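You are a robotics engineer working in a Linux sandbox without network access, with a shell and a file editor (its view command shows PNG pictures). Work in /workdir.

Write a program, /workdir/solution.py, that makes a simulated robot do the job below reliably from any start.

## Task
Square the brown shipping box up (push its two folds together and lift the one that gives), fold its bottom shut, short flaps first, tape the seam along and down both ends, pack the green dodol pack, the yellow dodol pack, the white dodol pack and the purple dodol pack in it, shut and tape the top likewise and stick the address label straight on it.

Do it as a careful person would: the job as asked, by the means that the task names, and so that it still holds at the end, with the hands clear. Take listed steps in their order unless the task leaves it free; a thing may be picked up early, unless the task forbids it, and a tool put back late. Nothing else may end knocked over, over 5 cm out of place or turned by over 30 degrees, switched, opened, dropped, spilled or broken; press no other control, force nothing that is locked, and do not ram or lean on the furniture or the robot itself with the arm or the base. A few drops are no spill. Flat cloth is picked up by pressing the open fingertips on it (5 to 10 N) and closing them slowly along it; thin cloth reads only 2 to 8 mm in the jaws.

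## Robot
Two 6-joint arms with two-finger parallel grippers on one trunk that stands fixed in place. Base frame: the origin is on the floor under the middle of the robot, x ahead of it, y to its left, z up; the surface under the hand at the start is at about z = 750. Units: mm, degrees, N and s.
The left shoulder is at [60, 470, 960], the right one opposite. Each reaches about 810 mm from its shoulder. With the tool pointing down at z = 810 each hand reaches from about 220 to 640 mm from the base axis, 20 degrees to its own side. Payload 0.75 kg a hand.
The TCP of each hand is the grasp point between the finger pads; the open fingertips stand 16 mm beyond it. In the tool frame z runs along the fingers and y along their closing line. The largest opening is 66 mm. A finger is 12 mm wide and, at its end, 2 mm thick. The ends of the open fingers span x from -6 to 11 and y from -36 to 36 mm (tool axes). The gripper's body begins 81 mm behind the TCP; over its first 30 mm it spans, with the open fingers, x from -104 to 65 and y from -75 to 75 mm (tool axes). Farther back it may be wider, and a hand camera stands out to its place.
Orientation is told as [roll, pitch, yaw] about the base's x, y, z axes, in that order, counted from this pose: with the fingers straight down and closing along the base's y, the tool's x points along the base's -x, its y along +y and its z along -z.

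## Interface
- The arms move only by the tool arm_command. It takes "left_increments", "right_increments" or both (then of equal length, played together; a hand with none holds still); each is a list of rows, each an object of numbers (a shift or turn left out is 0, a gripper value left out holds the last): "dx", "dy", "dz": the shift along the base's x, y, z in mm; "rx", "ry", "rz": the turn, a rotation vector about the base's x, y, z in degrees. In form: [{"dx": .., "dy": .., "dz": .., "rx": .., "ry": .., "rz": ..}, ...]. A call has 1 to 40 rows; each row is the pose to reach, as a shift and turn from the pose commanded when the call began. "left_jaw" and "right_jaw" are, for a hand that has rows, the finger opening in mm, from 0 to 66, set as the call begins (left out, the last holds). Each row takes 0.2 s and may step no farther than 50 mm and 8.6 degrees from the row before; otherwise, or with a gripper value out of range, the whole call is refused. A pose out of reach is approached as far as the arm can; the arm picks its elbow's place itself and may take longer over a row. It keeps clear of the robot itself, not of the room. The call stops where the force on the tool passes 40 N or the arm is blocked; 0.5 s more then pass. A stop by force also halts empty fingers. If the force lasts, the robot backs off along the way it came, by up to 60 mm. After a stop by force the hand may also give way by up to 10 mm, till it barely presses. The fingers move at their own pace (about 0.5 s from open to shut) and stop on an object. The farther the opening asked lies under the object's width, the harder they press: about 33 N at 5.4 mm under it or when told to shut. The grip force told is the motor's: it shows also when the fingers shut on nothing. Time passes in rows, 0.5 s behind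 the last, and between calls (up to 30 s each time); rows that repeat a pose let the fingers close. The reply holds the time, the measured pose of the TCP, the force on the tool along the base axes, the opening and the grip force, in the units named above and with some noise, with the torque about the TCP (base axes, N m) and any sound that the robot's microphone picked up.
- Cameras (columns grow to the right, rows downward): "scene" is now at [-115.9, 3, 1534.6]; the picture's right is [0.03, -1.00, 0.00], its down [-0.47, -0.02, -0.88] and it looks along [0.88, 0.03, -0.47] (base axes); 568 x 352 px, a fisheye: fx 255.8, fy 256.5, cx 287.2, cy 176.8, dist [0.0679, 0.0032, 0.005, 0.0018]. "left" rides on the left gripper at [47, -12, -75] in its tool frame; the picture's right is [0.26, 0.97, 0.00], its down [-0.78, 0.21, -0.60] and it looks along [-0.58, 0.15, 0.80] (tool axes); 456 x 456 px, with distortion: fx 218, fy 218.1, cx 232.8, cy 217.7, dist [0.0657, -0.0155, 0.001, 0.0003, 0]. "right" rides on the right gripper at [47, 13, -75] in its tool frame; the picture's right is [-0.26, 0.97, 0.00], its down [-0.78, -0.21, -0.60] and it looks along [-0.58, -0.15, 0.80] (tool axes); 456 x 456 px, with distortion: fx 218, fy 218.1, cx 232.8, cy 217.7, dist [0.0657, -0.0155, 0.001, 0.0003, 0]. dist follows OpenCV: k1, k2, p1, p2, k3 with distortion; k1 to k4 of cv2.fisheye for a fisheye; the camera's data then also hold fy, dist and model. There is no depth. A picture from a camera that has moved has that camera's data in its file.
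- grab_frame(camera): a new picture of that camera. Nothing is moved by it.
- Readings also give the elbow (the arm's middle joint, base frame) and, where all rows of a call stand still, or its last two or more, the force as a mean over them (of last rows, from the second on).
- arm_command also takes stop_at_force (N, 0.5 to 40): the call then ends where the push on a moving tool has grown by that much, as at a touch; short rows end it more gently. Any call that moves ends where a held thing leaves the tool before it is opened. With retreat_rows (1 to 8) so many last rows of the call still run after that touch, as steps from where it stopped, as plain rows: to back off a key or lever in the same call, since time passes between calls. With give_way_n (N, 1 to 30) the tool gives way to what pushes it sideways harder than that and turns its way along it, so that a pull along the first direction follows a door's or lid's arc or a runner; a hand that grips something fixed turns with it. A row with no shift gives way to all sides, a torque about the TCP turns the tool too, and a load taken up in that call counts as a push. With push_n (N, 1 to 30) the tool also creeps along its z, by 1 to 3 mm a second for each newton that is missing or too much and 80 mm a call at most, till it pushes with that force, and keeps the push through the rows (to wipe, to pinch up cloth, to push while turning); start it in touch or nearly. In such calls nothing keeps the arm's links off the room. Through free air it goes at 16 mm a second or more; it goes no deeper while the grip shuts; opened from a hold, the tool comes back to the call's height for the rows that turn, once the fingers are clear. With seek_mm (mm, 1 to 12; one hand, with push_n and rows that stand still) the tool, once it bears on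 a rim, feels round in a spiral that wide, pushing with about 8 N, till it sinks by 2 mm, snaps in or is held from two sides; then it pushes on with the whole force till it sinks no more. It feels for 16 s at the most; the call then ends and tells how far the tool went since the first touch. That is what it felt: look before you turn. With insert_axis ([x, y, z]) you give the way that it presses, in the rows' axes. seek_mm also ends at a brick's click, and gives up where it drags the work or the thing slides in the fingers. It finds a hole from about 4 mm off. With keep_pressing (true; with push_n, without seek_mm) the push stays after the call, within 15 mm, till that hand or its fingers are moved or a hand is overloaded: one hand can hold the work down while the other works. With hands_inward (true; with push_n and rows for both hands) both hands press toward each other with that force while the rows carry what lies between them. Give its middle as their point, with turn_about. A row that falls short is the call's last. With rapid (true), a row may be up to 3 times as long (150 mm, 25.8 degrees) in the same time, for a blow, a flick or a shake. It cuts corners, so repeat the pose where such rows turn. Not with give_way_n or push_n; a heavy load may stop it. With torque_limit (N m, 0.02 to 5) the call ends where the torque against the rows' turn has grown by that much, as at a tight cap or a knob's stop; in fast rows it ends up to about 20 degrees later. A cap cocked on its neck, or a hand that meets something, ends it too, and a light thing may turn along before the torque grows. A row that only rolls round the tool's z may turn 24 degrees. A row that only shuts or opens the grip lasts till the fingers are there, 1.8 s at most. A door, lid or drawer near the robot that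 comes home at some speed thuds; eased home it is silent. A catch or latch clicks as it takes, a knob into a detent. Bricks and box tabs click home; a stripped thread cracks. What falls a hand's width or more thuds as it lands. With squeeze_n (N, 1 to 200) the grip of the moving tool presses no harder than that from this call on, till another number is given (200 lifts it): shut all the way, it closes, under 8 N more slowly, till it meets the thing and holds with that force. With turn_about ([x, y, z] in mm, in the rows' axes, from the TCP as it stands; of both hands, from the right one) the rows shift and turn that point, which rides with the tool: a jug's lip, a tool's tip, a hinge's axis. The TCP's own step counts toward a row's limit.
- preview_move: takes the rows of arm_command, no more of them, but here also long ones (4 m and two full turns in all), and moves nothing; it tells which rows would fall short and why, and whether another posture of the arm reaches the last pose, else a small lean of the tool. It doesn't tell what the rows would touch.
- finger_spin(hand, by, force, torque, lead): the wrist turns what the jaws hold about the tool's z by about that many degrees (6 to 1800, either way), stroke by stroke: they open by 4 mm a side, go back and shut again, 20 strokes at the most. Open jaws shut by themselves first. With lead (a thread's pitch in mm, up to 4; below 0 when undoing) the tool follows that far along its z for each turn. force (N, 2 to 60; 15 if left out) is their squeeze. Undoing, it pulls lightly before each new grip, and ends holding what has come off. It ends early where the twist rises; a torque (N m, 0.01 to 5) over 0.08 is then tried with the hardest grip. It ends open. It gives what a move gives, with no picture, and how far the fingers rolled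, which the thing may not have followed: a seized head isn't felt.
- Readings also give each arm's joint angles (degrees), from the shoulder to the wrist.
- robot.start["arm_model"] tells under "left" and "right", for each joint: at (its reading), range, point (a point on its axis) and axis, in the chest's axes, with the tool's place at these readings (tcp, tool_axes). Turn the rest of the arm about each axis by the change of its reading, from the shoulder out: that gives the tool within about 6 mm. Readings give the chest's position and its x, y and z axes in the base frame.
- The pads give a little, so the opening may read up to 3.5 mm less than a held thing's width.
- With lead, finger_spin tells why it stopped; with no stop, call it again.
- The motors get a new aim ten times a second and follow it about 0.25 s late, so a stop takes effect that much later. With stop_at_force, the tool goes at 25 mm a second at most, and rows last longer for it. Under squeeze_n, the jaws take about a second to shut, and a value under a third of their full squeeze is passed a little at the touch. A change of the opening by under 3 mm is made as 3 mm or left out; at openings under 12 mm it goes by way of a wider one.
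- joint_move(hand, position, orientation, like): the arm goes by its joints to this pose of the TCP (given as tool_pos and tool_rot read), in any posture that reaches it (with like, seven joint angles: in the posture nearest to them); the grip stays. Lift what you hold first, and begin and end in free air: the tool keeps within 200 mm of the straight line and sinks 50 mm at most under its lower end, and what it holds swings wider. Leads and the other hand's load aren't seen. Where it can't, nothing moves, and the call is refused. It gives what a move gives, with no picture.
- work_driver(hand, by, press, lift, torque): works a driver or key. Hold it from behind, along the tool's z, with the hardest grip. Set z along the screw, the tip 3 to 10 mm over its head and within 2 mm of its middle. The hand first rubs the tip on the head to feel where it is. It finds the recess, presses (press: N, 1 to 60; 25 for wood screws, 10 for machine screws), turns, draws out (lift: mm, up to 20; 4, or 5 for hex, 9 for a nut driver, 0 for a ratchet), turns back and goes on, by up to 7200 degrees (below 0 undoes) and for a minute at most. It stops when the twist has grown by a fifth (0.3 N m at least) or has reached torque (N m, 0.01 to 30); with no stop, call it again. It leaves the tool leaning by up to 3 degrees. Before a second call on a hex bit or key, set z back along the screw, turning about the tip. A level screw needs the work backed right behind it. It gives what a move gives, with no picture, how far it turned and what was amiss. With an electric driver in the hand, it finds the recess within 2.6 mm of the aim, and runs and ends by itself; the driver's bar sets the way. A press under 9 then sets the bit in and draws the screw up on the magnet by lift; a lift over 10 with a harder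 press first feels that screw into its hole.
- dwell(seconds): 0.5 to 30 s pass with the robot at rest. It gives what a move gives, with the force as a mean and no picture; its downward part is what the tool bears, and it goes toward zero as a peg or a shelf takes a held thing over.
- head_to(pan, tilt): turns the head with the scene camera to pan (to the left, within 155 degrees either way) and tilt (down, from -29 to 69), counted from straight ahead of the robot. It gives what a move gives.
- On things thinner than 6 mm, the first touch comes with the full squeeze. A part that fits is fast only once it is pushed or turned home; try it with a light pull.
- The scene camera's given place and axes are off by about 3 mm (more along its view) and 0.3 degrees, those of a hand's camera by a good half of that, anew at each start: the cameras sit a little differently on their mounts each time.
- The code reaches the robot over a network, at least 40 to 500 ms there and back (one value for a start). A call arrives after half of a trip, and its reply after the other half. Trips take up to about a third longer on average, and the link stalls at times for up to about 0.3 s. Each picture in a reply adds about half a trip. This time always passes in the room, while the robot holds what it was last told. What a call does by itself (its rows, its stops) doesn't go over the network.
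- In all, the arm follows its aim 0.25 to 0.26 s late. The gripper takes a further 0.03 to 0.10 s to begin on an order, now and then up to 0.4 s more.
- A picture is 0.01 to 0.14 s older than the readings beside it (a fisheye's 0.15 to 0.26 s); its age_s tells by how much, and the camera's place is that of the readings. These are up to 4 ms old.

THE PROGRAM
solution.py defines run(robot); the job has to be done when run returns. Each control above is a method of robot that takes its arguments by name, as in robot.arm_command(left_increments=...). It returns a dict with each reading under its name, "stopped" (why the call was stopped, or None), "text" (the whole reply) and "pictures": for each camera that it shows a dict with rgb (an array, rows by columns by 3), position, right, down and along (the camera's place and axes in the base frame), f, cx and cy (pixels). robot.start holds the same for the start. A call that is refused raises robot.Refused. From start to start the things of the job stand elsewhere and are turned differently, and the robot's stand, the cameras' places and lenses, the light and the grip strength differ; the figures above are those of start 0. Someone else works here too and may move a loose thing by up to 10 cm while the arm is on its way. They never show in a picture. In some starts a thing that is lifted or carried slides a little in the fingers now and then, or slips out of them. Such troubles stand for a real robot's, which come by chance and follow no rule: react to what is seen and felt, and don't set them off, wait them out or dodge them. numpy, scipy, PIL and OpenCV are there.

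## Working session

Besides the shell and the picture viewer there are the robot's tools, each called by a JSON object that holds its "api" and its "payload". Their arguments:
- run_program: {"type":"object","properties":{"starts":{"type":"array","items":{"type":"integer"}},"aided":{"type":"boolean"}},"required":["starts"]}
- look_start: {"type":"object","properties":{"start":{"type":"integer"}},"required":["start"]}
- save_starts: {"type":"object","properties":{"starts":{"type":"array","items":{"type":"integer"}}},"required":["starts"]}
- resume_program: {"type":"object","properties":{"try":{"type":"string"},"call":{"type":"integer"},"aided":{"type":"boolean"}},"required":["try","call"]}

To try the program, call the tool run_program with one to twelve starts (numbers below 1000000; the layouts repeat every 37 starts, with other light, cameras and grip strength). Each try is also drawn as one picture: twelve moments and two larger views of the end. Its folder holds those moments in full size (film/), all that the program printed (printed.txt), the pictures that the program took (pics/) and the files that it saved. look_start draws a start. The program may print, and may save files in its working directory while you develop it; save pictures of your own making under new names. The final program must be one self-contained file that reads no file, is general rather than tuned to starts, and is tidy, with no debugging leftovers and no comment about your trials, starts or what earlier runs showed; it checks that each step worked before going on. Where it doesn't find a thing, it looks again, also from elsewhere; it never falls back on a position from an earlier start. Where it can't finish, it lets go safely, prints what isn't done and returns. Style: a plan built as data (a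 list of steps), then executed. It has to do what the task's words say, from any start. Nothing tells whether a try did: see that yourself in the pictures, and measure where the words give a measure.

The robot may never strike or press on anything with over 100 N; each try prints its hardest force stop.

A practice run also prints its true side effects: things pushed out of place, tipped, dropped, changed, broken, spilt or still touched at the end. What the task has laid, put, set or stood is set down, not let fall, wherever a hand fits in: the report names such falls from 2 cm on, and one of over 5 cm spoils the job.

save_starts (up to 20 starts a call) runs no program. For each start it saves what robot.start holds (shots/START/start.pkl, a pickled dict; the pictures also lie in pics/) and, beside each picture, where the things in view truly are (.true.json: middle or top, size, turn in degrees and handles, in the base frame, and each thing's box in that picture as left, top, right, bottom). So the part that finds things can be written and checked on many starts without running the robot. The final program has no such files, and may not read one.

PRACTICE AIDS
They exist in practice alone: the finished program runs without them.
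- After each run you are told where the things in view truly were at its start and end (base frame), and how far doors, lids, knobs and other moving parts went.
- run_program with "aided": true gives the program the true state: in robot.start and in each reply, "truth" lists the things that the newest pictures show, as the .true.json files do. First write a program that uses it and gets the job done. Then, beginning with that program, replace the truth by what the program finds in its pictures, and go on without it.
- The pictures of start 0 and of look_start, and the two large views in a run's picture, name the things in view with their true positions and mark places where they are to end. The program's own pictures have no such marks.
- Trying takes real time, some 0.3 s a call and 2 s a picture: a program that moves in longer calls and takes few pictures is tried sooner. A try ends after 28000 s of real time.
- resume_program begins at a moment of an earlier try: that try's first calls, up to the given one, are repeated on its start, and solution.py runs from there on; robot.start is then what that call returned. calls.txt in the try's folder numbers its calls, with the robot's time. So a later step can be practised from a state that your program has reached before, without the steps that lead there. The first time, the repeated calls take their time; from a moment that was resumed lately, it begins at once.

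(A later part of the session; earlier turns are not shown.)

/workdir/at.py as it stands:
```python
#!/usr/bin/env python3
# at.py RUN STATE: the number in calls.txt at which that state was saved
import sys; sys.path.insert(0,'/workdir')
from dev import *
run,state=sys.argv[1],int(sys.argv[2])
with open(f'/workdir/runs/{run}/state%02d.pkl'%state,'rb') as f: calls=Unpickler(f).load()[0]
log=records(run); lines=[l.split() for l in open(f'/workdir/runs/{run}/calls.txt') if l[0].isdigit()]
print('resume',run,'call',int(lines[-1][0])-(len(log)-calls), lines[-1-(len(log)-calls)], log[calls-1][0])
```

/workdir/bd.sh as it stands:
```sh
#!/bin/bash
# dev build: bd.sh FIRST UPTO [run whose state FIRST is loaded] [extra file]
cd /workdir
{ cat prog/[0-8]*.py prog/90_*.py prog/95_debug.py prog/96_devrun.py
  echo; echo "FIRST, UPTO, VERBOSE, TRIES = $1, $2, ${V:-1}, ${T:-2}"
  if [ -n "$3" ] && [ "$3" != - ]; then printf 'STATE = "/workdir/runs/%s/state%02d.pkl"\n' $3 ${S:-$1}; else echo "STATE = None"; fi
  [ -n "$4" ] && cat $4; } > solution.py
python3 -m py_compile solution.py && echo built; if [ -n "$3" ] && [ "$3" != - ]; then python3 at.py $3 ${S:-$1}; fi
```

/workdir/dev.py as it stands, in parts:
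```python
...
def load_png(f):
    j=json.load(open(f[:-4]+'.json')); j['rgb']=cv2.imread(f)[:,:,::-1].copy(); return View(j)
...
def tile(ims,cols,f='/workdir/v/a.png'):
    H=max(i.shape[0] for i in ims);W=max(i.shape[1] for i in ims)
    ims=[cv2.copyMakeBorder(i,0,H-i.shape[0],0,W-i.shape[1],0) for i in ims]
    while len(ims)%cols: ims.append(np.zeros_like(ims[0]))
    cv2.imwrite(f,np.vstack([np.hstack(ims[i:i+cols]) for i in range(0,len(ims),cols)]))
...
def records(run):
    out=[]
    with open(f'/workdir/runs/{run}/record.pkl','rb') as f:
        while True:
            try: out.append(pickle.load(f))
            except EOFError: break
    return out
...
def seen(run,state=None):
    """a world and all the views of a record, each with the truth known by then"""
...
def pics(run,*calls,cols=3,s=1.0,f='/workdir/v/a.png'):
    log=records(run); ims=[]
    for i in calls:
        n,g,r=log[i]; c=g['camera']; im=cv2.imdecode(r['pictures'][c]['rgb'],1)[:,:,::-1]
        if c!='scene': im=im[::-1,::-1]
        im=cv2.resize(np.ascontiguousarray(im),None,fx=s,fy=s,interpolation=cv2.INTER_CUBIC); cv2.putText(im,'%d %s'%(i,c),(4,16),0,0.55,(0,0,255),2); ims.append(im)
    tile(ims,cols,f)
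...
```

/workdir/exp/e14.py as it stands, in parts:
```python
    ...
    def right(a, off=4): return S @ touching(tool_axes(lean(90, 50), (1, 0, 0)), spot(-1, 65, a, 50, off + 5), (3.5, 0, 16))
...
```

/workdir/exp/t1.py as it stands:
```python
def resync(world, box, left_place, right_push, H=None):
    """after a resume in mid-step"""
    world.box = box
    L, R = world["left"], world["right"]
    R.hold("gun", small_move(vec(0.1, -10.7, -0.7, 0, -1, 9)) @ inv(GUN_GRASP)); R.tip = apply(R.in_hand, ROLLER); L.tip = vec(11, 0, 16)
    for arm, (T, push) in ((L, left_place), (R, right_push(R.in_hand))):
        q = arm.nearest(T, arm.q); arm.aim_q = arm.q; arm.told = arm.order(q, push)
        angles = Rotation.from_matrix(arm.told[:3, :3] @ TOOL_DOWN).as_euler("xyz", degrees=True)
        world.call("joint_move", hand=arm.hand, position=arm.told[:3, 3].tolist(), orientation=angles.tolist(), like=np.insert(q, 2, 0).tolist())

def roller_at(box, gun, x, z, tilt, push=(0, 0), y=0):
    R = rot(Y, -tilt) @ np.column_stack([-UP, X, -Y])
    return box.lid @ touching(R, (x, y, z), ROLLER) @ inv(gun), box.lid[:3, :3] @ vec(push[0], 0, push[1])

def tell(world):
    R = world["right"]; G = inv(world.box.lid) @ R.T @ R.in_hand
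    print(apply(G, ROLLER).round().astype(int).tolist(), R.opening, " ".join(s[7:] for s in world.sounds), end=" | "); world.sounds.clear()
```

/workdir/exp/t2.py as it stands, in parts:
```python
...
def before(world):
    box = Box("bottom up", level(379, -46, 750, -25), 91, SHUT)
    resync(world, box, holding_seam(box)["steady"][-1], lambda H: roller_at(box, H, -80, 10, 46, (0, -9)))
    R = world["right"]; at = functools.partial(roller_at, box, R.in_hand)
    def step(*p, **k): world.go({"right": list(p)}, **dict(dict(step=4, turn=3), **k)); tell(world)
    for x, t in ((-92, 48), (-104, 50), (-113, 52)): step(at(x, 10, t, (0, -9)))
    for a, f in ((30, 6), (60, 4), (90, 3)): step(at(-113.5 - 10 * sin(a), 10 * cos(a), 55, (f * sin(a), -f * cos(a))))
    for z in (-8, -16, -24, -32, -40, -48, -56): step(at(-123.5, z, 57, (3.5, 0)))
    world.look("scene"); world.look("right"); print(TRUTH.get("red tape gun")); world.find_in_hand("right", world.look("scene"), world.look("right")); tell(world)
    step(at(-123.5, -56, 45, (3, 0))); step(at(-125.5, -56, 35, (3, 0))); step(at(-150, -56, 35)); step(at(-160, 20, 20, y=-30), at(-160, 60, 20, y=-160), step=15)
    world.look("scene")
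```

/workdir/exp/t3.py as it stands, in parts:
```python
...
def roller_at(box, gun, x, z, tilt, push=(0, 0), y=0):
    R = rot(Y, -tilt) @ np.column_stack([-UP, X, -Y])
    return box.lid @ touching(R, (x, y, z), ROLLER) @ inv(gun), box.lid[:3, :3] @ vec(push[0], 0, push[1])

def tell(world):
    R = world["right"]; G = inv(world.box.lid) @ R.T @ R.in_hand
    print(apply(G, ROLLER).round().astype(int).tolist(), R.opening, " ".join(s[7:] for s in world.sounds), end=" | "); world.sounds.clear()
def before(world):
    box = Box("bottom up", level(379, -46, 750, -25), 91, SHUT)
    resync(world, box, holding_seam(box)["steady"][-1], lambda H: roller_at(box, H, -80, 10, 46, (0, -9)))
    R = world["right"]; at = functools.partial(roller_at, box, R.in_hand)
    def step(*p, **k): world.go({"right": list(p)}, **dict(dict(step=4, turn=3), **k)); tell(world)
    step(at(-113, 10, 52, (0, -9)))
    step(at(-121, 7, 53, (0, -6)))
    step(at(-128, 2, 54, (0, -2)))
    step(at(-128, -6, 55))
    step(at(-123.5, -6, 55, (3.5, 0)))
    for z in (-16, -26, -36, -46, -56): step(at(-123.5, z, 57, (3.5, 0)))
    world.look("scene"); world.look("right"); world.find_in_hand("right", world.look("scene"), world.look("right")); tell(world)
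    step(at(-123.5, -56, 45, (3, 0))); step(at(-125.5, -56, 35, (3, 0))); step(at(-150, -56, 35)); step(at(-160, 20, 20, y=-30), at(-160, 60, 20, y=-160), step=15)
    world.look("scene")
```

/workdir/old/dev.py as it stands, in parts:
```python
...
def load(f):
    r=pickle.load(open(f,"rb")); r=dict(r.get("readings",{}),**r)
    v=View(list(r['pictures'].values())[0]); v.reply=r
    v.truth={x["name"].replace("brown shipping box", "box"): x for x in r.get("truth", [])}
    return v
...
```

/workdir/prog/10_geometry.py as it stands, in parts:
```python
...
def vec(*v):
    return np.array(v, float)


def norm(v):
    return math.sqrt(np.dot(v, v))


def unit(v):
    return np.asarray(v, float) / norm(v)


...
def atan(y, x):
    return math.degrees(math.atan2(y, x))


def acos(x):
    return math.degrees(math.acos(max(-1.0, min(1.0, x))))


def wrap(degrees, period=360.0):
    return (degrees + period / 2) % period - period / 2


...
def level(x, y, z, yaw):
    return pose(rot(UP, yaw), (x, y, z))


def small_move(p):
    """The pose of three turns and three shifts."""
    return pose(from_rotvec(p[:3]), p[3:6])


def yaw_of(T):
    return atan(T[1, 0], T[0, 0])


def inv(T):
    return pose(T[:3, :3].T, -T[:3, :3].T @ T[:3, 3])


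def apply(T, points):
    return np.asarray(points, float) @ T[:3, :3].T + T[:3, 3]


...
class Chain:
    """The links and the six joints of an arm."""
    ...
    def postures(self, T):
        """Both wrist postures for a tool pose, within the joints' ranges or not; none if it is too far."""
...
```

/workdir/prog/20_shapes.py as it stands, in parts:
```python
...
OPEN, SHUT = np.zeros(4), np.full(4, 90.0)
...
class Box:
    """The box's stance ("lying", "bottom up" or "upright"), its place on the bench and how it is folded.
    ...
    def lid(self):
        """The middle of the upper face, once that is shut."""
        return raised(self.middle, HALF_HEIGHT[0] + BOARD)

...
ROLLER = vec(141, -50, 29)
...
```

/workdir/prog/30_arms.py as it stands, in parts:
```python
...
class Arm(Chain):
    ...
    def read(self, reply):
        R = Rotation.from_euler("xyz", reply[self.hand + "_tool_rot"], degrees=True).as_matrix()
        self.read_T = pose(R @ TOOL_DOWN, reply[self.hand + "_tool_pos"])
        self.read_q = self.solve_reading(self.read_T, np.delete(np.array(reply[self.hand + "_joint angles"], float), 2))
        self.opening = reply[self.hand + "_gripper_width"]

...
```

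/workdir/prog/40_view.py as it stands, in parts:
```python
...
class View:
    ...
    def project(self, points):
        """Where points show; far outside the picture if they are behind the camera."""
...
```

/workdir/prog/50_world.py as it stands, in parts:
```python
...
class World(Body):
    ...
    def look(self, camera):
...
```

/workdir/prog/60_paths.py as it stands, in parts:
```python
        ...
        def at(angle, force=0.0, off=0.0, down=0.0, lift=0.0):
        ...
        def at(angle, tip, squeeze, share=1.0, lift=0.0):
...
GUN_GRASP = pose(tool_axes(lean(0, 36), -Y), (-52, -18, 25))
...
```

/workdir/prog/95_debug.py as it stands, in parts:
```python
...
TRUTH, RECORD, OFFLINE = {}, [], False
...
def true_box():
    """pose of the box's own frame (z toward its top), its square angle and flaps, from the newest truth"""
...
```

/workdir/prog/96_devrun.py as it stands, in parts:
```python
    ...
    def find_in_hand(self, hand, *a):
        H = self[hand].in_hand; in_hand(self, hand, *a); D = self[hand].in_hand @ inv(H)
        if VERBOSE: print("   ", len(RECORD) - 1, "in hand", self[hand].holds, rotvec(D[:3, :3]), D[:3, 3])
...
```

{"api": "resume_program", "payload": {"try": "072_start20", "call": 212, "aided": false}}

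```text
start 20: the program ran to its end; ended at 741 s after 21 calls; force stops 0; side effects: order back bottom is still touched; order front bottom is still touched; order gun is still touched; order soursop is still touched; order ginger is still touched; order coconut is still touched; picture: runs/074_start20/film.png
truly, at the start (base frame, mm): brown shipping box middle [432.0, -9.0, 752.0], turned -85.0 degrees; green dodol pack middle [311.0, 299.0, 768.0], turned 112.0 degrees; brown shipping box inside top [390.0, -13.0, 833.0], turned -85.0 degrees; yellow dodol pack middle [347.0, 173.0, 768.0], turned 86.0 degrees; white dodol pack middle [416.0, 288.0, 768.0], turned -13.0 degrees; purple dodol pack middle [472.0, 182.0, 768.0], turned -49.0 degrees; address label middle [576.0, 194.0, 825.0], turned -87.0 degrees; brown shipping box left bottom flap middle [344.0, 14.0, 758.0], turned to 0.0 degrees (shut 90.0, open 0.0); brown shipping box front bottom flap middle [343.0, -16.0, 752.0], turned to 0.0 degrees (shut 90.0, open 0.0); brown shipping box left wall middle [429.0, 21.0, 758.0], turned to 2.0 degrees (shut 90.0, open 0.0); brown shipping box back bottom flap middle [356.0, -176.0, 761.0], turned to 0.0 degrees (shut 90.0, open 0.0); brown shipping box back wall middle [444.0, -169.0, 761.0], turned to 178.0 degrees (shut 90.0, open 0.0); brown shipping box left top flap middle [514.0, 27.0, 758.0], turned to 0.0 degrees (shut 90.0, open 0.0); brown shipping box front top flap middle [520.0, -2.0, 752.0], turned to 0.0 degrees (shut 90.0, open 0.0); brown shipping box back top flap middle [533.0, -162.0, 761.0], turned to 0.0 degrees (shut 90.0, open 0.0); label feeder middle [614.0, 195.0, 787.0], turned -87.0 degrees
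truly, at the end (base frame, mm): brown shipping box middle [346.0, -122.0, 879.0], turned -25.0 degrees; green dodol pack middle [59.0, 78.0, 851.0], turned 90.0 degrees; brown shipping box inside top [380.0, -48.0, 921.0], turned -25.0 degrees; yellow dodol pack middle [-41.0, 78.0, 851.0], turned 90.0 degrees; white dodol pack middle [57.0, 208.0, 851.0], turned -90.0 degrees; purple dodol pack middle [-40.0, 208.0, 851.0], turned -90.0 degrees; address label middle [576.0, 194.0, 825.0], turned -87.0 degrees; brown shipping box back bottom flap middle [401.0, -12.0, 927.0], turned to 90.3 degrees (shut 90.0, open 0.0); brown shipping box front bottom flap middle [363.0, -85.0, 927.0], turned to 90.3 degrees (shut 90.0, open 0.0); red tape gun middle [160.0, -132.0, 1133.0], turned -12.0 degrees; brown shipping box back wall middle [418.0, 25.0, 879.0], turned to 91.6 degrees (shut 90.0, open 0.0); brown shipping box right wall middle [484.0, -95.0, 879.0], turned to 88.4 degrees (shut 90.0, open 0.0); brown shipping box left bottom flap middle [317.0, -20.0, 923.0], turned to 90.0 degrees (shut 90.0, open 0.0); brown shipping box left wall middle [281.0, -2.0, 879.0], turned to 88.4 degrees (shut 90.0, open 0.0); brown shipping box back top flap middle [418.0, 24.0, 790.0], turned to 0.5 degrees (shut 90.0, open 0.0); brown shipping box front top flap middle [347.0, -121.0, 790.0], turned to 2.0 degrees (shut 90.0, open 0.0)
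truly, parts that move: brown shipping box left bottom flap turns from 90 (shut) to 0 (open) degrees: 0 at the start, 0 to 90 on the way, 90 at the end; brown shipping box front bottom flap turns from 90 (shut) to 0 (open) degrees: 0 at the start, 0 to 90.3 on the way, 90.3 at the end; brown shipping box left wall turns from 90 (shut) to 0 (open) degrees: 2 at the start, 2 to 88.4 on the way, 88.4 at the end; brown shipping box back bottom flap turns from 90 (shut) to 0 (open) degrees: 0 at the start, 0 to 90.3 on the way, 90.3 at the end; brown shipping box back wall turns from 90 (shut) to 0 (open) degrees: 178 at the start, 91.6 to 178 on the way, 91.6 at the end; brown shipping box left top flap turns from 90 (shut) to 0 (open) degrees: 0 at the start, 0 to 0 on the way, 0 at the end; brown shipping box front top flap turns from 90 (shut) to 0 (open) degrees: 0 at the start, 0 to 2.2 on the way, 2 at the end; brown shipping box back top flap turns from 90 (shut) to 0 (open) degrees: 0 at the start, 0 to 0.5 on the way, 0.5 at the end
[-112, -1, 8] 22.1 rip | [-126, -3, -4] 21.6  | [-131, 0, -3] 21.6  | [-128, 0, -8] 21.6  | [-114, 0, -10] 22.3  | [-113, 0, -18] 22.3  | [-113, 0, -26] 22.3  | [-113, 0, -37] 22.3  | [-113, 0, -46] 22.3  | [-113, 1, -56] 22.3  |     16 in hand gun [-0.3 -1.9  7.3] [ 4.1 -0.7 -3.4]
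[-125, 6, -68] 22.3  | [-126, 4, -65] 22.3  | [-135, 5, -62] 22.3  | [-168, 4, -65] 22.3  | [-177, -153, 55] 21.9 snap |
```

```bash
cd /workdir; for r in 032 035 053 054 055 056; do echo == $r; cat runs/${r}_*/printed.txt | cut -c1-1800 | grep -a "rip\|snap" | head -8; done; python3 - <<'E'
from dev import *
pics('074_start20',14,15,21,s=1.6,cols=2)
E
```

```text
== 032
up roller [103.8  14.7  -8.7] F [ -6.2 -14.4 -13.2] ['heard: rip']
edge roller [106.3  -0.8   6.5] F [ 7.7  7.  -1.5] ['heard: rip']
top roller [29.6  1.8 11.8] F [ 7.  12.9  5.4] ['heard: rip, rip']
top2 roller [-109.1    0.5    8.5] F [ 7.4 -9.9 -3.9] ['heard: rip']
away roller [-169.3  -58.6   26. ] F [-0.4  2.3 -8.6] ['heard: snap']
== 035
free roller [-83.4  -0.1   9.9] kin [-81.2  -0.5   7.2] tilt 50 skew -0 box [0. 0.] -0.0 ['heard: rip'] dq [ 0.2 -0.4 -0.8 -0.3  0.   0.9]
touch roller [-127.2   -1.7  -14.6] kin [-121.7   -1.5  -13.7] tilt 54 skew -1 box [-0. -0.] 0.0 ['heard: rip'] dq [-0.6 -1.1 -0.1 -1.5  0.2 -1.6]
wall2 roller [-126.2    0.5  -51.9] kin [-117.4   -0.2  -47.1] tilt 52 skew -2 box [-0. -0.] 0.0 ['heard: rip'] dq [-1.  -0.5  0.1 -1.6  0.5 -1.9]
== 053
gun grip 21.7
touch roller [123.4   0.7 -63.9] kin [102.4   6.9 -59.9] tilt 8 skew 8 box [-0.1  0. ] -0.0 ['heard: rip'] dq [ 1.4 -3.2 -0.2  1.6  0.1  2.6]
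up roller [123.3   1.3 -17.4] kin [101.3   6.8 -14. ] tilt 8 skew 8 box [-0.1  0. ] -0.0 ['heard: rip, snap, rip, rip'] dq [ 1.3 -3.7 -0.9  1.6  0.1  3.2]
top roller [116.3  -8.3   4.9] kin [41.7 -1.2  4.2] tilt 18 skew 6 box [-52.   -6.4] -0.0 ['heard: rip'] dq [ 0.8 -2.4 -0.3  0.4 -0.1  1.7]
== 054
touch roller [123.8   0.4 -59.1] kin [119.   -0.7 -60.1] tilt 2 skew 2 box [ 0.  -0.1] -0.0 ['heard: rip'] dq [ 1.  -3.4 -0.1  1.3 -0.3  1.1]
up roller [124.5   2.6  -8. ] kin [117.8   2.8  -8.6] tilt 3 skew 3 box [ 0.  -0.1] -0.0 ['heard: snap, rip'] dq [ 0.8 -3.6 -1.   0.6 -0.1  2.4]
top roller [58.1 -7.9 14.9] kin [38.5  0.4 12.3] tilt 16 skew 4 box [-0.8 -0.6] -0.0 ['heard: rip, rip'] dq [ 0.1 -2.   0.1  0.4 -0.3  0.2]
edge2 roller [-129.8   -4.3   -5.1] kin [-128.2    0.1   -5.9] tilt 55 skew 1 box [0. 0.] -0.0 ['heard: snap, rip'] dq [ 0.1 -0.7 -1.1 -1.5  0.4 -0.4]
away roller [-179.  -162.    56.5] kin [-160.5 -159.8   58.1] tilt 15 skew -3 box [0. 0.] -0.0 ['heard: snap'] dq [ 0.4 -2.3 -0.2 -1.2  0.5 -0.1]
== 055
[124, -1, -54] t2 21.7 rip | [123, 2, -45] t2 21.7  | [125, 2, -38] t3 21.7  | [125, 1, -29] t3 21.7  | [125, 3, -21] t3 21.7  | [126, 3, -11] t3 21.7 snap, rip | [121, 3, 0] t2 21.7  | [107, -4, 16] t1 21.7  | [98, -1, 11] t-1 21.7 rip | [90, 1, 11] t1 21.7 rip | [75, -1, 11] t4 21.7  | [53, -1, 11] t6 21.7 rip, rip | [34, 0, 11] t9 21.7 rip | 
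[10, 1, 11] t18 21.7 rip | [-12, -1, 10] t27 21.7 rip | [-39, 1, 10] t37 21.7 rip, rip | mid t1095 box [424. -49. 800.] yaw -35.4 tilt 0.0 btf=90 ftf=90 ltf=90 rtf=90
[-58, 0, 10] t42 21.7 rip | [-79, -3, 9] t46 21.7 rip | [-91, -2, 9] t48 21.7  | [-100, -3, 10] t51 21.7 rip | [-121, -3, 3] t51 21.7  | [-126, -4, -13] t49 22.0  | [-127, -3, -14] t49 22.0  | [-126, -2, -12] t49 22.0  | [-127, -2, -20] t51 22.0  | [-126, -5, -31] t52 22.0 rip | [-127, -6, -40] t51 22.0  | [-127, -6, -51] t51 22.0  | [-127, -6, -61] t51 22.0  | [-126, -7, -71] t51 22.0  | 
[-128, -6, -65] t40 22.0 snap, rip, snap | [-136, -4, -59] t29 22.0  | [-167, -6, -65] t30 22.0  | [-175, -159, 57] t16 22.0  | 
== 056
```

```bash
cd /workdir; python3 - <<'E'
s=open('exp/t2.py').read()
head=s[:s.index("    for x, t in ((-92")]
open('exp/t3.py','w').write(head+'''    step(at(-113, 10, 52, (0, -9)))
    step(at(-121, 7, 53, (0, -5)))
    step(at(-126, -2, 55))
    for f in (2, 4, 6, 8): step(at(-123.5, -2, 57, (f, 0)), hold=2)
    world.look("scene")
    for z in (-10, -18, -26, -34, -42): step(at(-123.5, z, 57, (8, 0)))
    world.look("scene"); world.look("right"); H = R.in_hand; world.find_in_hand("right", world.look("scene"), world.look("right")); tell(world); R.in_hand = H
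    step(at(-123.5, -42, 57, (3, 0))); step(at(-123.5, -42, 45, (3, 0))); step(at(-125.5, -42, 35, (3, 0))); step(at(-125.5, -42, 25, (3, 0))); step(at(-150, -42, 35)); step(at(-160, 20, 20, y=-30), at(-160, 60, 20, y=-160), step=15)
    world.look("scene")
''')
E
./bd.sh 7 7 072_start20 exp/t3.py
```

```text
built
resume 072_start20 call 226 ['226', '772.9', 's', 'grab_frame'] grab_frame
```

{"api": "resume_program", "payload": {"try": "072_start20", "call": 212, "aided": false}}

```text
start 20: the program ran to its end; ended at 748 s after 26 calls; force stops 0; side effects: order back bottom is still touched; order gun is still touched; order soursop is still touched; order ginger is still touched; order coconut is still touched; order yam is still touched; picture: runs/075_start20/film.png
truly, at the start (base frame, mm): brown shipping box middle [432.0, -9.0, 752.0], turned -85.0 degrees; green dodol pack middle [311.0, 299.0, 768.0], turned 112.0 degrees; brown shipping box inside top [390.0, -13.0, 833.0], turned -85.0 degrees; yellow dodol pack middle [347.0, 173.0, 768.0], turned 86.0 degrees; white dodol pack middle [416.0, 288.0, 768.0], turned -13.0 degrees; purple dodol pack middle [472.0, 182.0, 768.0], turned -49.0 degrees; address label middle [576.0, 194.0, 825.0], turned -87.0 degrees; brown shipping box left bottom flap middle [344.0, 14.0, 758.0], turned to 0.0 degrees (shut 90.0, open 0.0); brown shipping box front bottom flap middle [343.0, -16.0, 752.0], turned to 0.0 degrees (shut 90.0, open 0.0); brown shipping box left wall middle [429.0, 21.0, 758.0], turned to 2.0 degrees (shut 90.0, open 0.0); brown shipping box back bottom flap middle [356.0, -176.0, 761.0], turned to 0.0 degrees (shut 90.0, open 0.0); brown shipping box back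 wall middle [444.0, -169.0, 761.0], turned to 178.0 degrees (shut 90.0, open 0.0); brown shipping box left top flap middle [514.0, 27.0, 758.0], turned to 0.0 degrees (shut 90.0, open 0.0); brown shipping box front top flap middle [520.0, -2.0, 752.0], turned to 0.0 degrees (shut 90.0, open 0.0); brown shipping box back top flap middle [533.0, -162.0, 761.0], turned to 0.0 degrees (shut 90.0, open 0.0); label feeder middle [614.0, 195.0, 787.0], turned -87.0 degrees
truly, at the end (base frame, mm): brown shipping box middle [362.0, -135.0, 879.0], turned -22.0 degrees; green dodol pack middle [59.0, 78.0, 851.0], turned 90.0 degrees; brown shipping box inside top [393.0, -59.0, 921.0], turned -22.0 degrees; yellow dodol pack middle [-41.0, 78.0, 851.0], turned 90.0 degrees; white dodol pack middle [57.0, 208.0, 851.0], turned -90.0 degrees; purple dodol pack middle [-40.0, 208.0, 851.0], turned -90.0 degrees; address label middle [576.0, 194.0, 825.0], turned -87.0 degrees; brown shipping box back bottom flap middle [412.0, -22.0, 927.0], turned to 90.3 degrees (shut 90.0, open 0.0); brown shipping box front bottom flap middle [377.0, -97.0, 927.0], turned to 90.2 degrees (shut 90.0, open 0.0); red tape gun middle [157.0, -131.0, 1134.0], turned -10.0 degrees; brown shipping box back wall middle [428.0, 15.0, 879.0], turned to 91.6 degrees (shut 90.0, open 0.0); brown shipping box left bottom flap middle [328.0, -34.0, 923.0], turned to 90.0 degrees (shut 90.0, open 0.0); brown shipping box right wall middle [499.0, -101.0, 879.0], turned to 88.4 degrees (shut 90.0, open 0.0); brown shipping box left wall middle [291.0, -17.0, 879.0], turned to 88.4 degrees (shut 90.0, open 0.0); brown shipping box back top flap middle [427.0, 15.0, 790.0], turned to 0.5 degrees (shut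 90.0, open 0.0); brown shipping box front top flap middle [362.0, -134.0, 790.0], turned to 1.6 degrees (shut 90.0, open 0.0)
truly, parts that move: brown shipping box left bottom flap turns from 90 (shut) to 0 (open) degrees: 0 at the start, 0 to 90 on the way, 90 at the end; brown shipping box front bottom flap turns from 90 (shut) to 0 (open) degrees: 0 at the start, 0 to 90.3 on the way, 90.2 at the end; brown shipping box left wall turns from 90 (shut) to 0 (open) degrees: 2 at the start, 2 to 88.4 on the way, 88.4 at the end; brown shipping box back bottom flap turns from 90 (shut) to 0 (open) degrees: 0 at the start, 0 to 90.3 on the way, 90.3 at the end; brown shipping box back wall turns from 90 (shut) to 0 (open) degrees: 178 at the start, 91.6 to 178 on the way, 91.6 at the end; brown shipping box left top flap turns from 90 (shut) to 0 (open) degrees: 0 at the start, 0 to 0 on the way, 0 at the end; brown shipping box front top flap turns from 90 (shut) to 0 (open) degrees: 0 at the start, 0 to 2.2 on the way, 1.6 at the end; brown shipping box back top flap turns from 90 (shut) to 0 (open) degrees: 0 at the start, 0 to 0.5 on the way, 0.5 at the end
[-112, -1, 8] 22.1 rip | [-126, -3, -3] 21.6  | [-127, 1, -3] 21.6  | [-120, 1, -2] 21.9  | [-115, 2, -2] 22.1  | [-106, 0, -2] 22.5 rip | [-94, -1, -1] 22.5  | [-93, -2, -8] 22.8 rip | [-93, -2, -16] 22.8  | [-93, -1, -23] 22.8  | [-93, -1, -32] 22.8  | [-93, -1, -40] 22.8  |     19 in hand gun [ 0.1 -5.2  5.1] [  6.6   3.1 -13.9]
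[-107, 6, -47] 22.8  | [-107, 0, -41] 22.8  | [-107, -1, -42] 22.8  | [-109, -2, -43] 22.8  | [-107, -2, -43] 22.3  | [-152, 0, -43] 22.3  | [-161, -159, 58] 22.3 snap |
```

```bash
cd /workdir; python3 - <<'E'
from dev import *
ims=[]
for run in ('074_start20','075_start20'):
    log=records(run); idx=[i for i,(n,a,r) in enumerate(log) if n=='grab_frame']
    print(run,[(i,log[i][1]['camera']) for i in idx])
    for i in (idx[-1],[j for j in idx if log[j][1]['camera']=='scene'][-2]):
        im=cv2.imdecode(log[i][2]['pictures']['scene']['rgb'],1)[:,:,::-1][110:250,160:320]
        ims.append(cv2.resize(np.ascontiguousarray(im),None,fx=4,fy=4,interpolation=cv2.INTER_CUBIC))
tile(ims,2)
E
```

```text
074_start20 [(13, 'scene'), (14, 'right'), (15, 'scene'), (16, 'right'), (21, 'scene')]
075_start20 [(10, 'scene'), (16, 'scene'), (17, 'right'), (18, 'scene'), (19, 'right'), (26, 'scene')]
```

View /workdir/v/a.png

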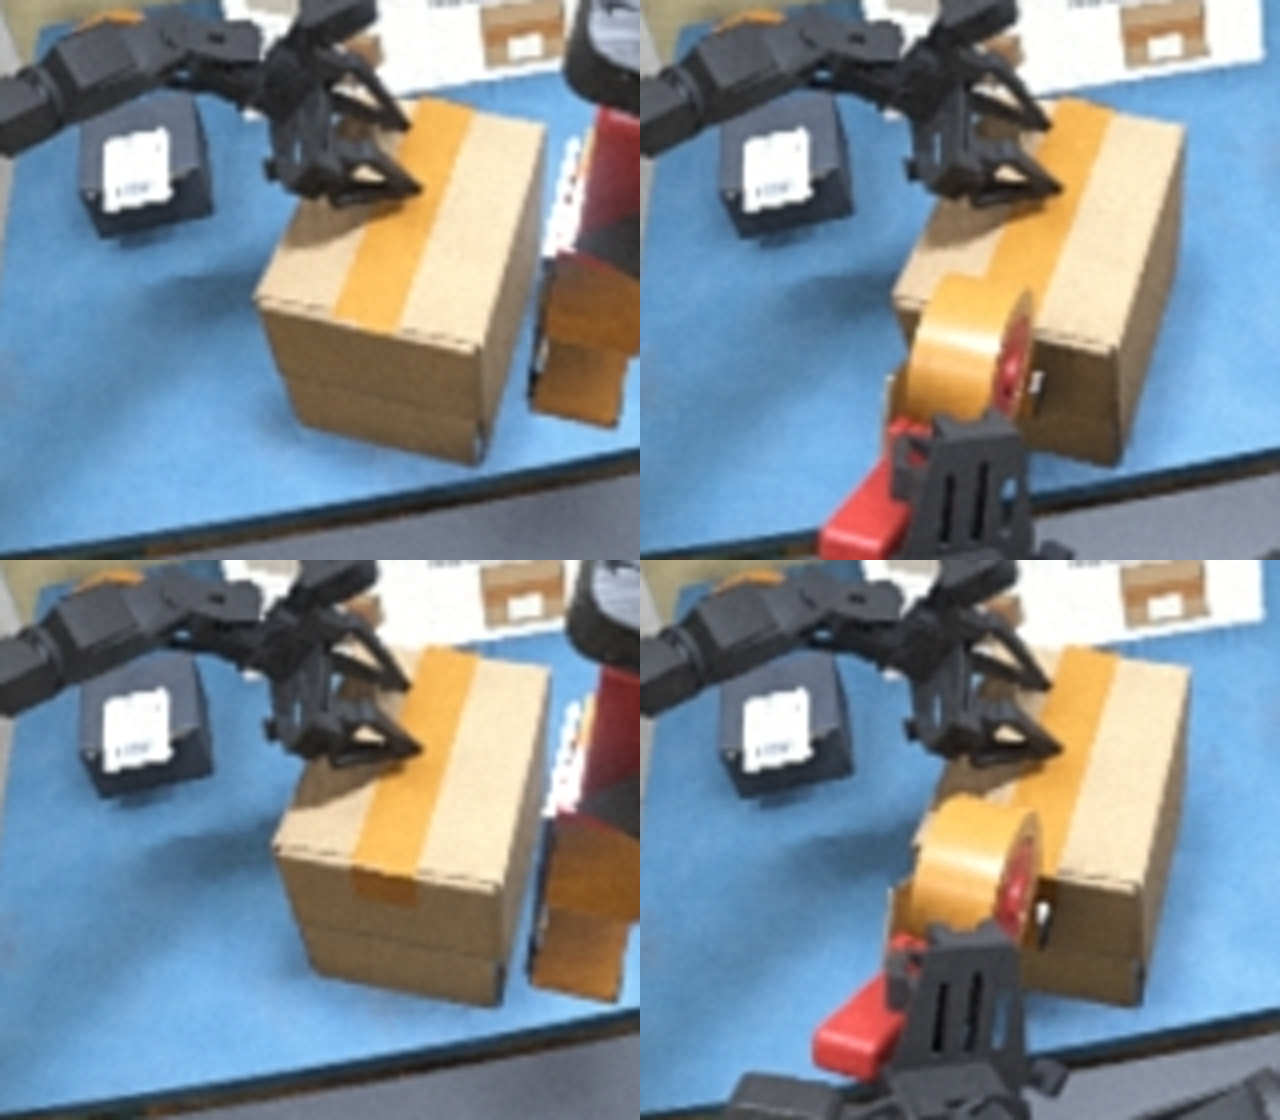

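```bash
cd /workdir; python3 - <<'E'
from dev import *
log=records('072_start20')
print([(i,a['camera']) for i,(n,a,r) in enumerate(log) if n=='grab_frame'])
E
ls pics v | head -40; ls runs/02[3-6]*/pics | head -60
```

```text
[(4, 'right'), (5, 'scene'), (13, 'scene'), (18, 'left'), (19, 'right'), (20, 'scene'), (30, 'right'), (34, 'scene'), (36, 'scene'), (37, 'right'), (55, 'right'), (58, 'scene'), (63, 'left'), (64, 'right'), (65, 'scene'), (75, 'scene'), (78, 'right'), (79, 'scene'), (87, 'scene'), (92, 'left'), (93, 'right'), (94, 'scene'), (101, 'scene')]
pics:

v:
a.png
b.png
c.png
d0.txt
d1.txt
dry.txt
k1.npy
m.png
m2a.txt
m2b.txt
n.png
runs/023_start26/pics:
126_scene.json
126_scene.png
129_scene.json
129_scene.png
140_scene.json
140_scene.png
144_scene.json
144_scene.png
148_scene.json
148_scene.png
155_scene.json
155_scene.png
157_scene.json
157_scene.png
158_left.json
158_left.png
159_right.json
159_right.png

runs/024_start26/pics:
111_scene.json
111_scene.png
114_scene.json
114_scene.png
126_scene.json
126_scene.png
128_scene.json
128_scene.png
134_scene.json
134_scene.png
136_scene.json
136_scene.png
146_scene.json
146_scene.png
148_scene.json
148_scene.png
151_scene.json
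151_scene.png
155_scene.json
155_scene.png
157_scene.json
157_scene.png
161_scene.json
161_scene.png
163_scene.json
163_scene.png
166_scene.json
166_scene.png

runs/025_start26/pics:
167_scene.json
167_scene.png
170_scene.json
170_scene.png
180_scene.json
180_scene.png
190_scene.json
190_scene.png
192_scene.json
```

```bash
cd /workdir; python3 - <<'E'
from dev import *
w,views=seen('072_start20',7)
ims=[]
for v in views:
    if v.call in (30,55):
        T=w.places['gun']
        # orthographic resample at two heights
        for z in (3,54):
            g=np.stack(np.meshgrid(np.arange(20,180,0.25),np.arange(70,-80,-0.25),z),-1)[:,:,0]
            px=v.project(apply(T,g)).astype(np.float32)
            im=cv2.remap(np.clip(v.rgb/v.gains,0,255).astype(np.uint8)[:,:,::-1],px[...,0],px[...,1],cv2.INTER_CUBIC)
            for x in range(20,180,20): cv2.line(im,((x-20)*4,0),((x-20)*4,8),(0,0,255)); cv2.putText(im,str(x),((x-20)*4,22),0,0.4,(0,0,255))
            for y in range(-80,70,20): cv2.line(im,(0,(70-y)*4),(8,(70-y)*4),(0,0,255)); cv2.putText(im,str(y),(10,(70-y)*4),0,0.4,(0,0,255))
            ims.append(im)
        print(apply(inv(T),v.T[:3,3]))
tile(ims[2:],2)
E
```

```text
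[-57.3 -24.7 189.9]
[-82.9 -27.1 195.4]
```

View /workdir/v/a.png

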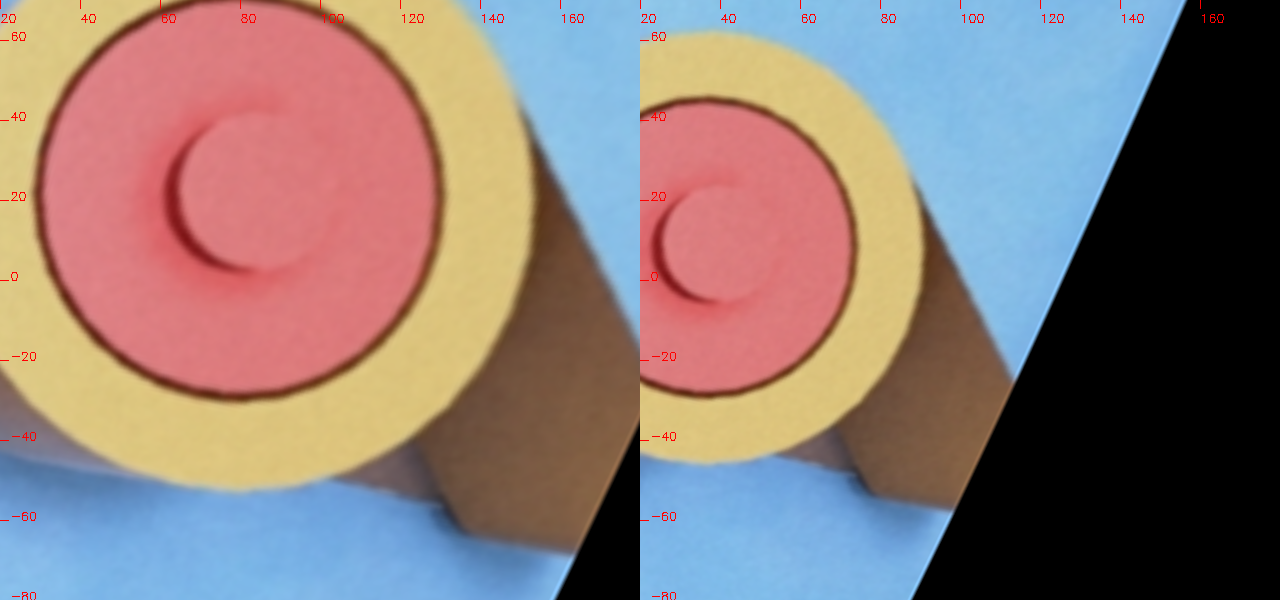

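```bash
cd /workdir; python3 - <<'E'
from dev import *
T=level(459,-498,750,10); out=[]
for f in sorted(glob.glob('runs/0[0-3]*_start26/pics/*right.json')):
    j=json.load(open(f)); p=np.array(j['position']); d=apply(T,ROLLER)-p
    c=acos(unit(d)@np.array(j['along']))
    if c<35 and norm(d)<330: out.append((round(norm(d)),f,apply(inv(T),p).round()))
for o in sorted(out,key=lambda o:o[0])[:12]: print(o)
E
```

```text
(186, 'runs/009_start26/pics/008_right.json', array([ 80., -17., 201.]))
(273, 'runs/009_start26/pics/025_right.json', array([-93.,  -8., 162.]))
(281, 'runs/009_start26/pics/010_right.json', array([-79., -11., 199.]))
(295, 'runs/009_start26/pics/006_right.json', array([-19.,  -3., 272.]))
```

```bash
cd /workdir; python3 - <<'E'
from dev import *
T=level(459,-498,750,10); ims=[]
for f in ('runs/009_start26/pics/008_right.png','runs/009_start26/pics/006_right.png'):
    v=load_png(f)
    g=np.stack(np.meshgrid(np.arange(20,180,0.25),np.arange(70,-80,-0.25),50),-1)[:,:,0]
    px=v.project(apply(T,g)).astype(np.float32)
    im=cv2.remap(np.clip(v.rgb/v.gains,0,255).astype(np.uint8)[:,:,::-1],px[...,0],px[...,1],cv2.INTER_CUBIC)
    for x in range(20,180,20): cv2.line(im,((x-20)*4,0),((x-20)*4,8),(0,0,255)); cv2.putText(im,str(x),((x-20)*4,22),0,0.4,(0,0,255))
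    for y in range(-80,70,20): cv2.line(im,(0,(70-y)*4),(8,(70-y)*4),(0,0,255)); cv2.putText(im,str(y),(10,(70-y)*4),0,0.4,(0,0,255))
    ims.append(im)
tile(ims,2)
E
```

```text
(no output)
```

View /workdir/v/a.png

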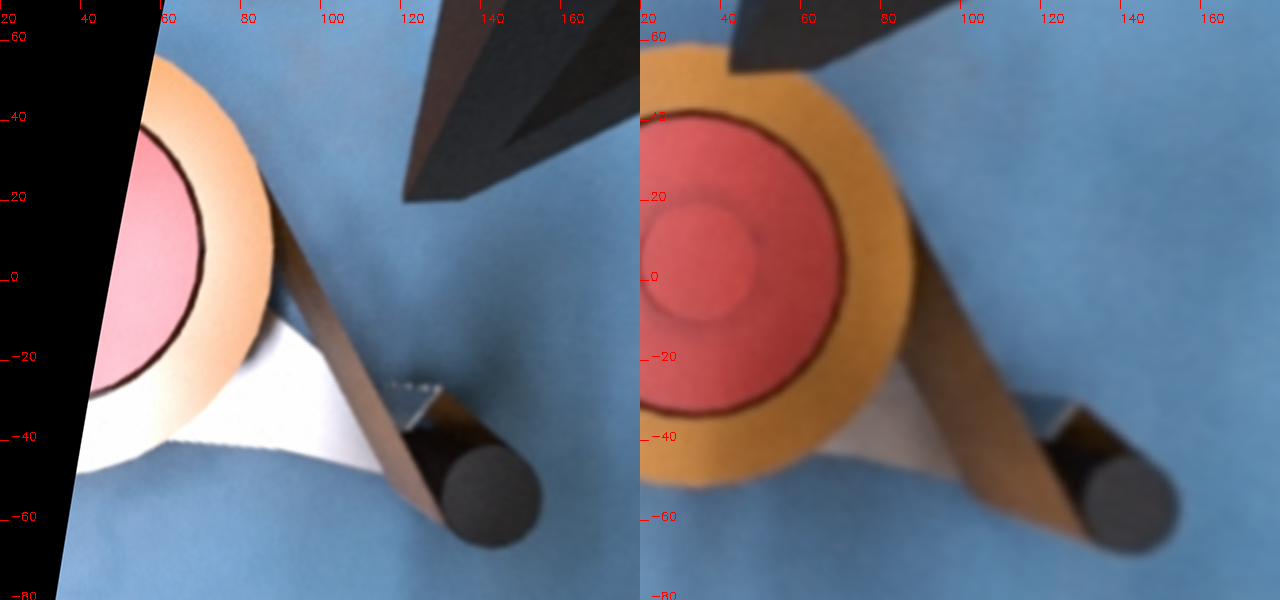

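```bash
cd /workdir; grep -n -A22 "^def gun_in_hand" old/src/*.py | cut -d- -f3- | head -40; python3 - <<'E'
from dev import *
log=records('073_start20')
for x in log[5][2]['truth']: print(x)
E
```

```text
old/src/debug.py:59:def gun_in_hand(b, H0, r):
    x = truth(r)["red tape gun"]; T = b["right"].T
    def make(p): return pose(from_rotvec((p[4], p[0], p[5])), (p[1], p[2], p[3])) @ H0
    def res(p):
        G = T @ make(p)
        return np.r_[G[:3, 3] - x["centre"], apply(G, (-93.6, -18, 0)) - x["handles"][0], (math.degrees(math.acos(G[2, 2])) - x["tilt"]), p[4] * 0.7, p[5] * 0.3, p[1:4] * 0.02]
    f = least_squares(res, np.zeros(6)); print("in hand", f.x, "%.1f" % np.abs(f.fun).max())
    return make(f.x)

def touching(R, point, at):
    """pose with axes R whose tool-frame point `at` lies on `point`"""
    return pose(R, np.asarray(point, float) - R @ np.asarray(at, float))

def lean(az, t):
    """unit vector leaning t from straight down toward azimuth az"""
    a, t = math.radians(az), math.radians(t)
    return vec(math.cos(a) * math.sin(t), math.sin(a) * math.sin(t), -math.cos(t))

def best_flip(b, hand, poses):
    """the path as given or rolled by 180, whichever keeps the joints farther from their ends"""
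    best = None
    for flip in (0, 180):
        path = [T @ pose(rot(UP, flip)) for T in poses]
{'name': 'brown shipping box', 'centre': [344.0, -119.0, 879.0], 'size': [220.0, 96.0, 4.0], 'yaw': -26.0, 'tilt': 90, 'foot_top_z': [831.0, 927.0]}
{'name': 'green dodol pack', 'centre': [59.0, 78.0, 851.0], 'size': [85.0, 48.0, 36.0], 'yaw': 90.0, 'tilt': 0, 'foot_top_z': [833.0, 869.0]}
{'name': 'brown shipping box inside', 'top': [379.0, -45.0, 921.0], 'size': [208.0, 148.0], 'yaw': -26.0}
{'name': 'yellow dodol pack', 'centre': [-41.0, 78.0, 851.0], 'size': [85.0, 48.0, 36.0], 'yaw': 90.0, 'tilt': 0, 'foot_top_z': [833.0, 869.0]}
{'name': 'white dodol pack', 'centre': [57.0, 208.0, 851.0], 'size': [85.0, 48.0, 36.0], 'yaw': -90.0, 'tilt': 0, 'foot_top_z': [833.0, 869.0]}
{'name': 'purple dodol pack', 'centre': [-40.0, 208.0, 851.0], 'size': [85.0, 48.0, 36.0], 'yaw': -90.0, 'tilt': 0, 'foot_top_z': [833.0, 869.0]}
{'name': 'address label', 'centre': [576.0, 194.0, 825.0], 'size': [60.0, 90.0, 0.0], 'yaw': -87.0, 'tilt': 0, 'foot_top_z': [824.0, 826.0]}
{'name': 'brown shipping box right bottom flap', 'centre': [446.0, -76.0, 923.0], 'handles': [[406.0, -84.0, 923.0]], 'moves': 'turns', 'axis': [-0.46, -0.89, 0.0], 'pivot': [482.0, -95.0, 923.0], 'now': 90.0, 'shut_open': [90.0, 0.0]}
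{'name': 'brown shipping box back bottom flap', 'centre': [401.0, -10.0, 927.0], 'handles': [[419.0, -55.0, 927.0]], 'moves': 'turns', 'axis': [0.9, -0.43, 0.0], 'pivot': [419.0, 27.0, 927.0], 'now': 90.3, 'shut_open': [90.0, 0.0]}
{'name': 'brown shipping box front bottom flap', 'centre': [362.0, -82.0, 927.0], 'handles': [[343.0, -38.0, 927.0]], 'moves': 'turns', 'axis': [-0.9, 0.43, 0.0], 'pivot': [344.0, -119.0, 927.0], 'now': 90.3, 'shut_open': [90.0, 0.0]}
{'name': 'red tape gun', 'centre': [199.0, 24.0, 1065.0], 'size': [307.0, 125.0, 58.0], 'yaw': -21.0, 'tilt': 92, 'foot_top_z': [923.0, 1206.0], 'handles': [[119.0, 55.0, 1105.0]]}
{'name': 'brown shipping box right wall', 'centre': [482.0, -95.0, 879.0], 'moves': 'turns', 'axis': [0.0, 0.0, 1.0], 'pivot': [444.0, -165.0, 879.0], 'now': 88.4, 'shut_open': [90.0, 0.0]}
{'name': 'brown shipping box back wall', 'centre': [419.0, 27.0, 879.0], 'moves': 'turns', 'axis': [0.0, 0.0, 1.0], 'pivot': [517.0, -23.0, 879.0], 'now': 91.6, 'shut_open': [90.0, 0.0]}
{'name': 'brown shipping box left bottom flap', 'centre': [317.0, -16.0, 923.0], 'handles': [[357.0, -8.0, 923.0]], 'moves': 'turns', 'axis': [0.46, 0.89, 0.0], 'pivot': [281.0, 2.0, 923.0], 'now': 90.0, 'shut_open': [90.0, 0.0]}
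{'name': 'brown shipping box left wall', 'centre': [281.0, 2.0, 879.0], 'moves': 'turns', 'axis': [0.0, 0.0, 1.0], 'pivot': [319.0, 72.0, 879.0], 'now': 88.4, 'shut_open': [90.0, 0.0]}
{'name': 'brown shipping box right top flap', 'centre': [482.0, -95.0, 794.0], 'handles': [[482.0, -95.0, 762.0]], 'moves': 'turns', 'axis': [0.46, 0.89, 0.0], 'pivot': [482.0, -95.0, 835.0], 'now': -0.0, 'shut_open': [90.0, 0.0]}
```

```bash
cd /workdir; cat >> prog/95_debug.py <<'E'


def true_gun(world):
    from scipy.optimize import least_squares
    x, arm = TRUTH["red tape gun"], world["right"]
    make = lambda p: arm.T @ small_move(p) @ arm.in_hand
    def res(p):
        G = make(p)
        return np.r_[G[:3, 3] - x["centre"], apply(G, (-93.6, -18, 0)) - x["handles"][0], acos(G[2, 2]) - x["tilt"], p[:3] * (0.3, 0, 0.3), p[3:] * 0.02]
    return make(least_squares(res, np.zeros(6)).x)


def tell_roller(world):
    R = world["right"]; t = true_box(); lid = world.box.lid
    if t: lid = level(*t[0][:2, 3], lid[2, 3], yaw_of(lid) + wrap(yaw_of(t[0]) - yaw_of(lid), 180))
    G = inv(lid) @ true_gun(world); K = inv(world.box.lid) @ R.T @ R.in_hand
    print("k%.0f,%.0f" % tuple(apply(K, ROLLER)[[0, 2]]), "T%.0f,%.0f,%.0f" % tuple(apply(G, (141, -48, 0))), "t%.0f s%.0f,%.0f" % (atan(G[0, 0], -G[2, 0]), atan(G[0, 2], -G[1, 2]), atan(G[2, 2], -G[1, 2])),
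          "b%.0f" % apply(inv(world.box.lid), lid[:3, 3])[0], R.opening, " ".join(s[7:] for s in world.sounds), end=" | "); world.sounds.clear()
E
python3 - <<'E'
s=open('exp/t2.py').read()
head=s[:s.index("    for x, t in ((-92")].replace("; tell(world)","; tell_roller(world)")
open('exp/t3.py','w').write(head+'''    world.look("scene")
    step(at(-113, 10, 52, (0, -9)))
    step(at(-121, 7, 53, (0, -5)))
    step(at(-126, -4, 55))
    for t in (57, 64, 70): step(at(-123.5, -4, t, (3, 0)), hold=2)
    for z in (-12, -20): step(at(-123.5, z, 70, (3, 0)))
    for f in (4, 5): step(at(-123.5, -20, 70, (f, 0)), hold=2)
    for z in (-12, -4, -12, -20, -28, -36, -44, -52, -60): step(at(-123.5, z, 70, (5, 0)))
    for t in (60, 50, 42, 35): step(at(-123.5, -52, t, (4, 0)))
    step(at(-150, -52, 35)); step(at(-160, 20, 20, y=-30), at(-160, 60, 20, y=-160), step=15)
    world.look("scene")
''')
E
./bd.sh 7 7 072_start20 exp/t3.py; python3 - <<'E'
from dev import *
exec(open('exp/t1.py').read())
box = Box("bottom up", level(379, -46, 750, -25), 91, SHUT); H=small_move(vec(0.1, -10.7, -0.7, 0, -1, 9)) @ inv(GUN_GRASP)
for t in (57,64,70,76): print(t,[Chain('right').postures(roller_at(box,H,-123.5,z,t)[0])[0].round() for z in (-4,-60)])
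E
```

```text
built
resume 072_start20 call 226 ['226', '772.9', 's', 'grab_frame'] grab_frame
57 [array([102.,  25.,  77., -69.,  75.,  32.]), array([102.,  29.,  83., -71.,  72.,  41.])]
64 [array([104.,  30.,  76., -74.,  78.,  32.]), array([104.,  34.,  81., -76.,  76.,  41.])]
70 [array([106.,  34.,  75., -78.,  81.,  33.]), array([106.,  39.,  79., -79.,  79.,  41.])]
76 [array([107.,  39.,  74., -81.,  84.,  33.]), array([107.,  44.,  76., -82.,  83.,  40.])]
```

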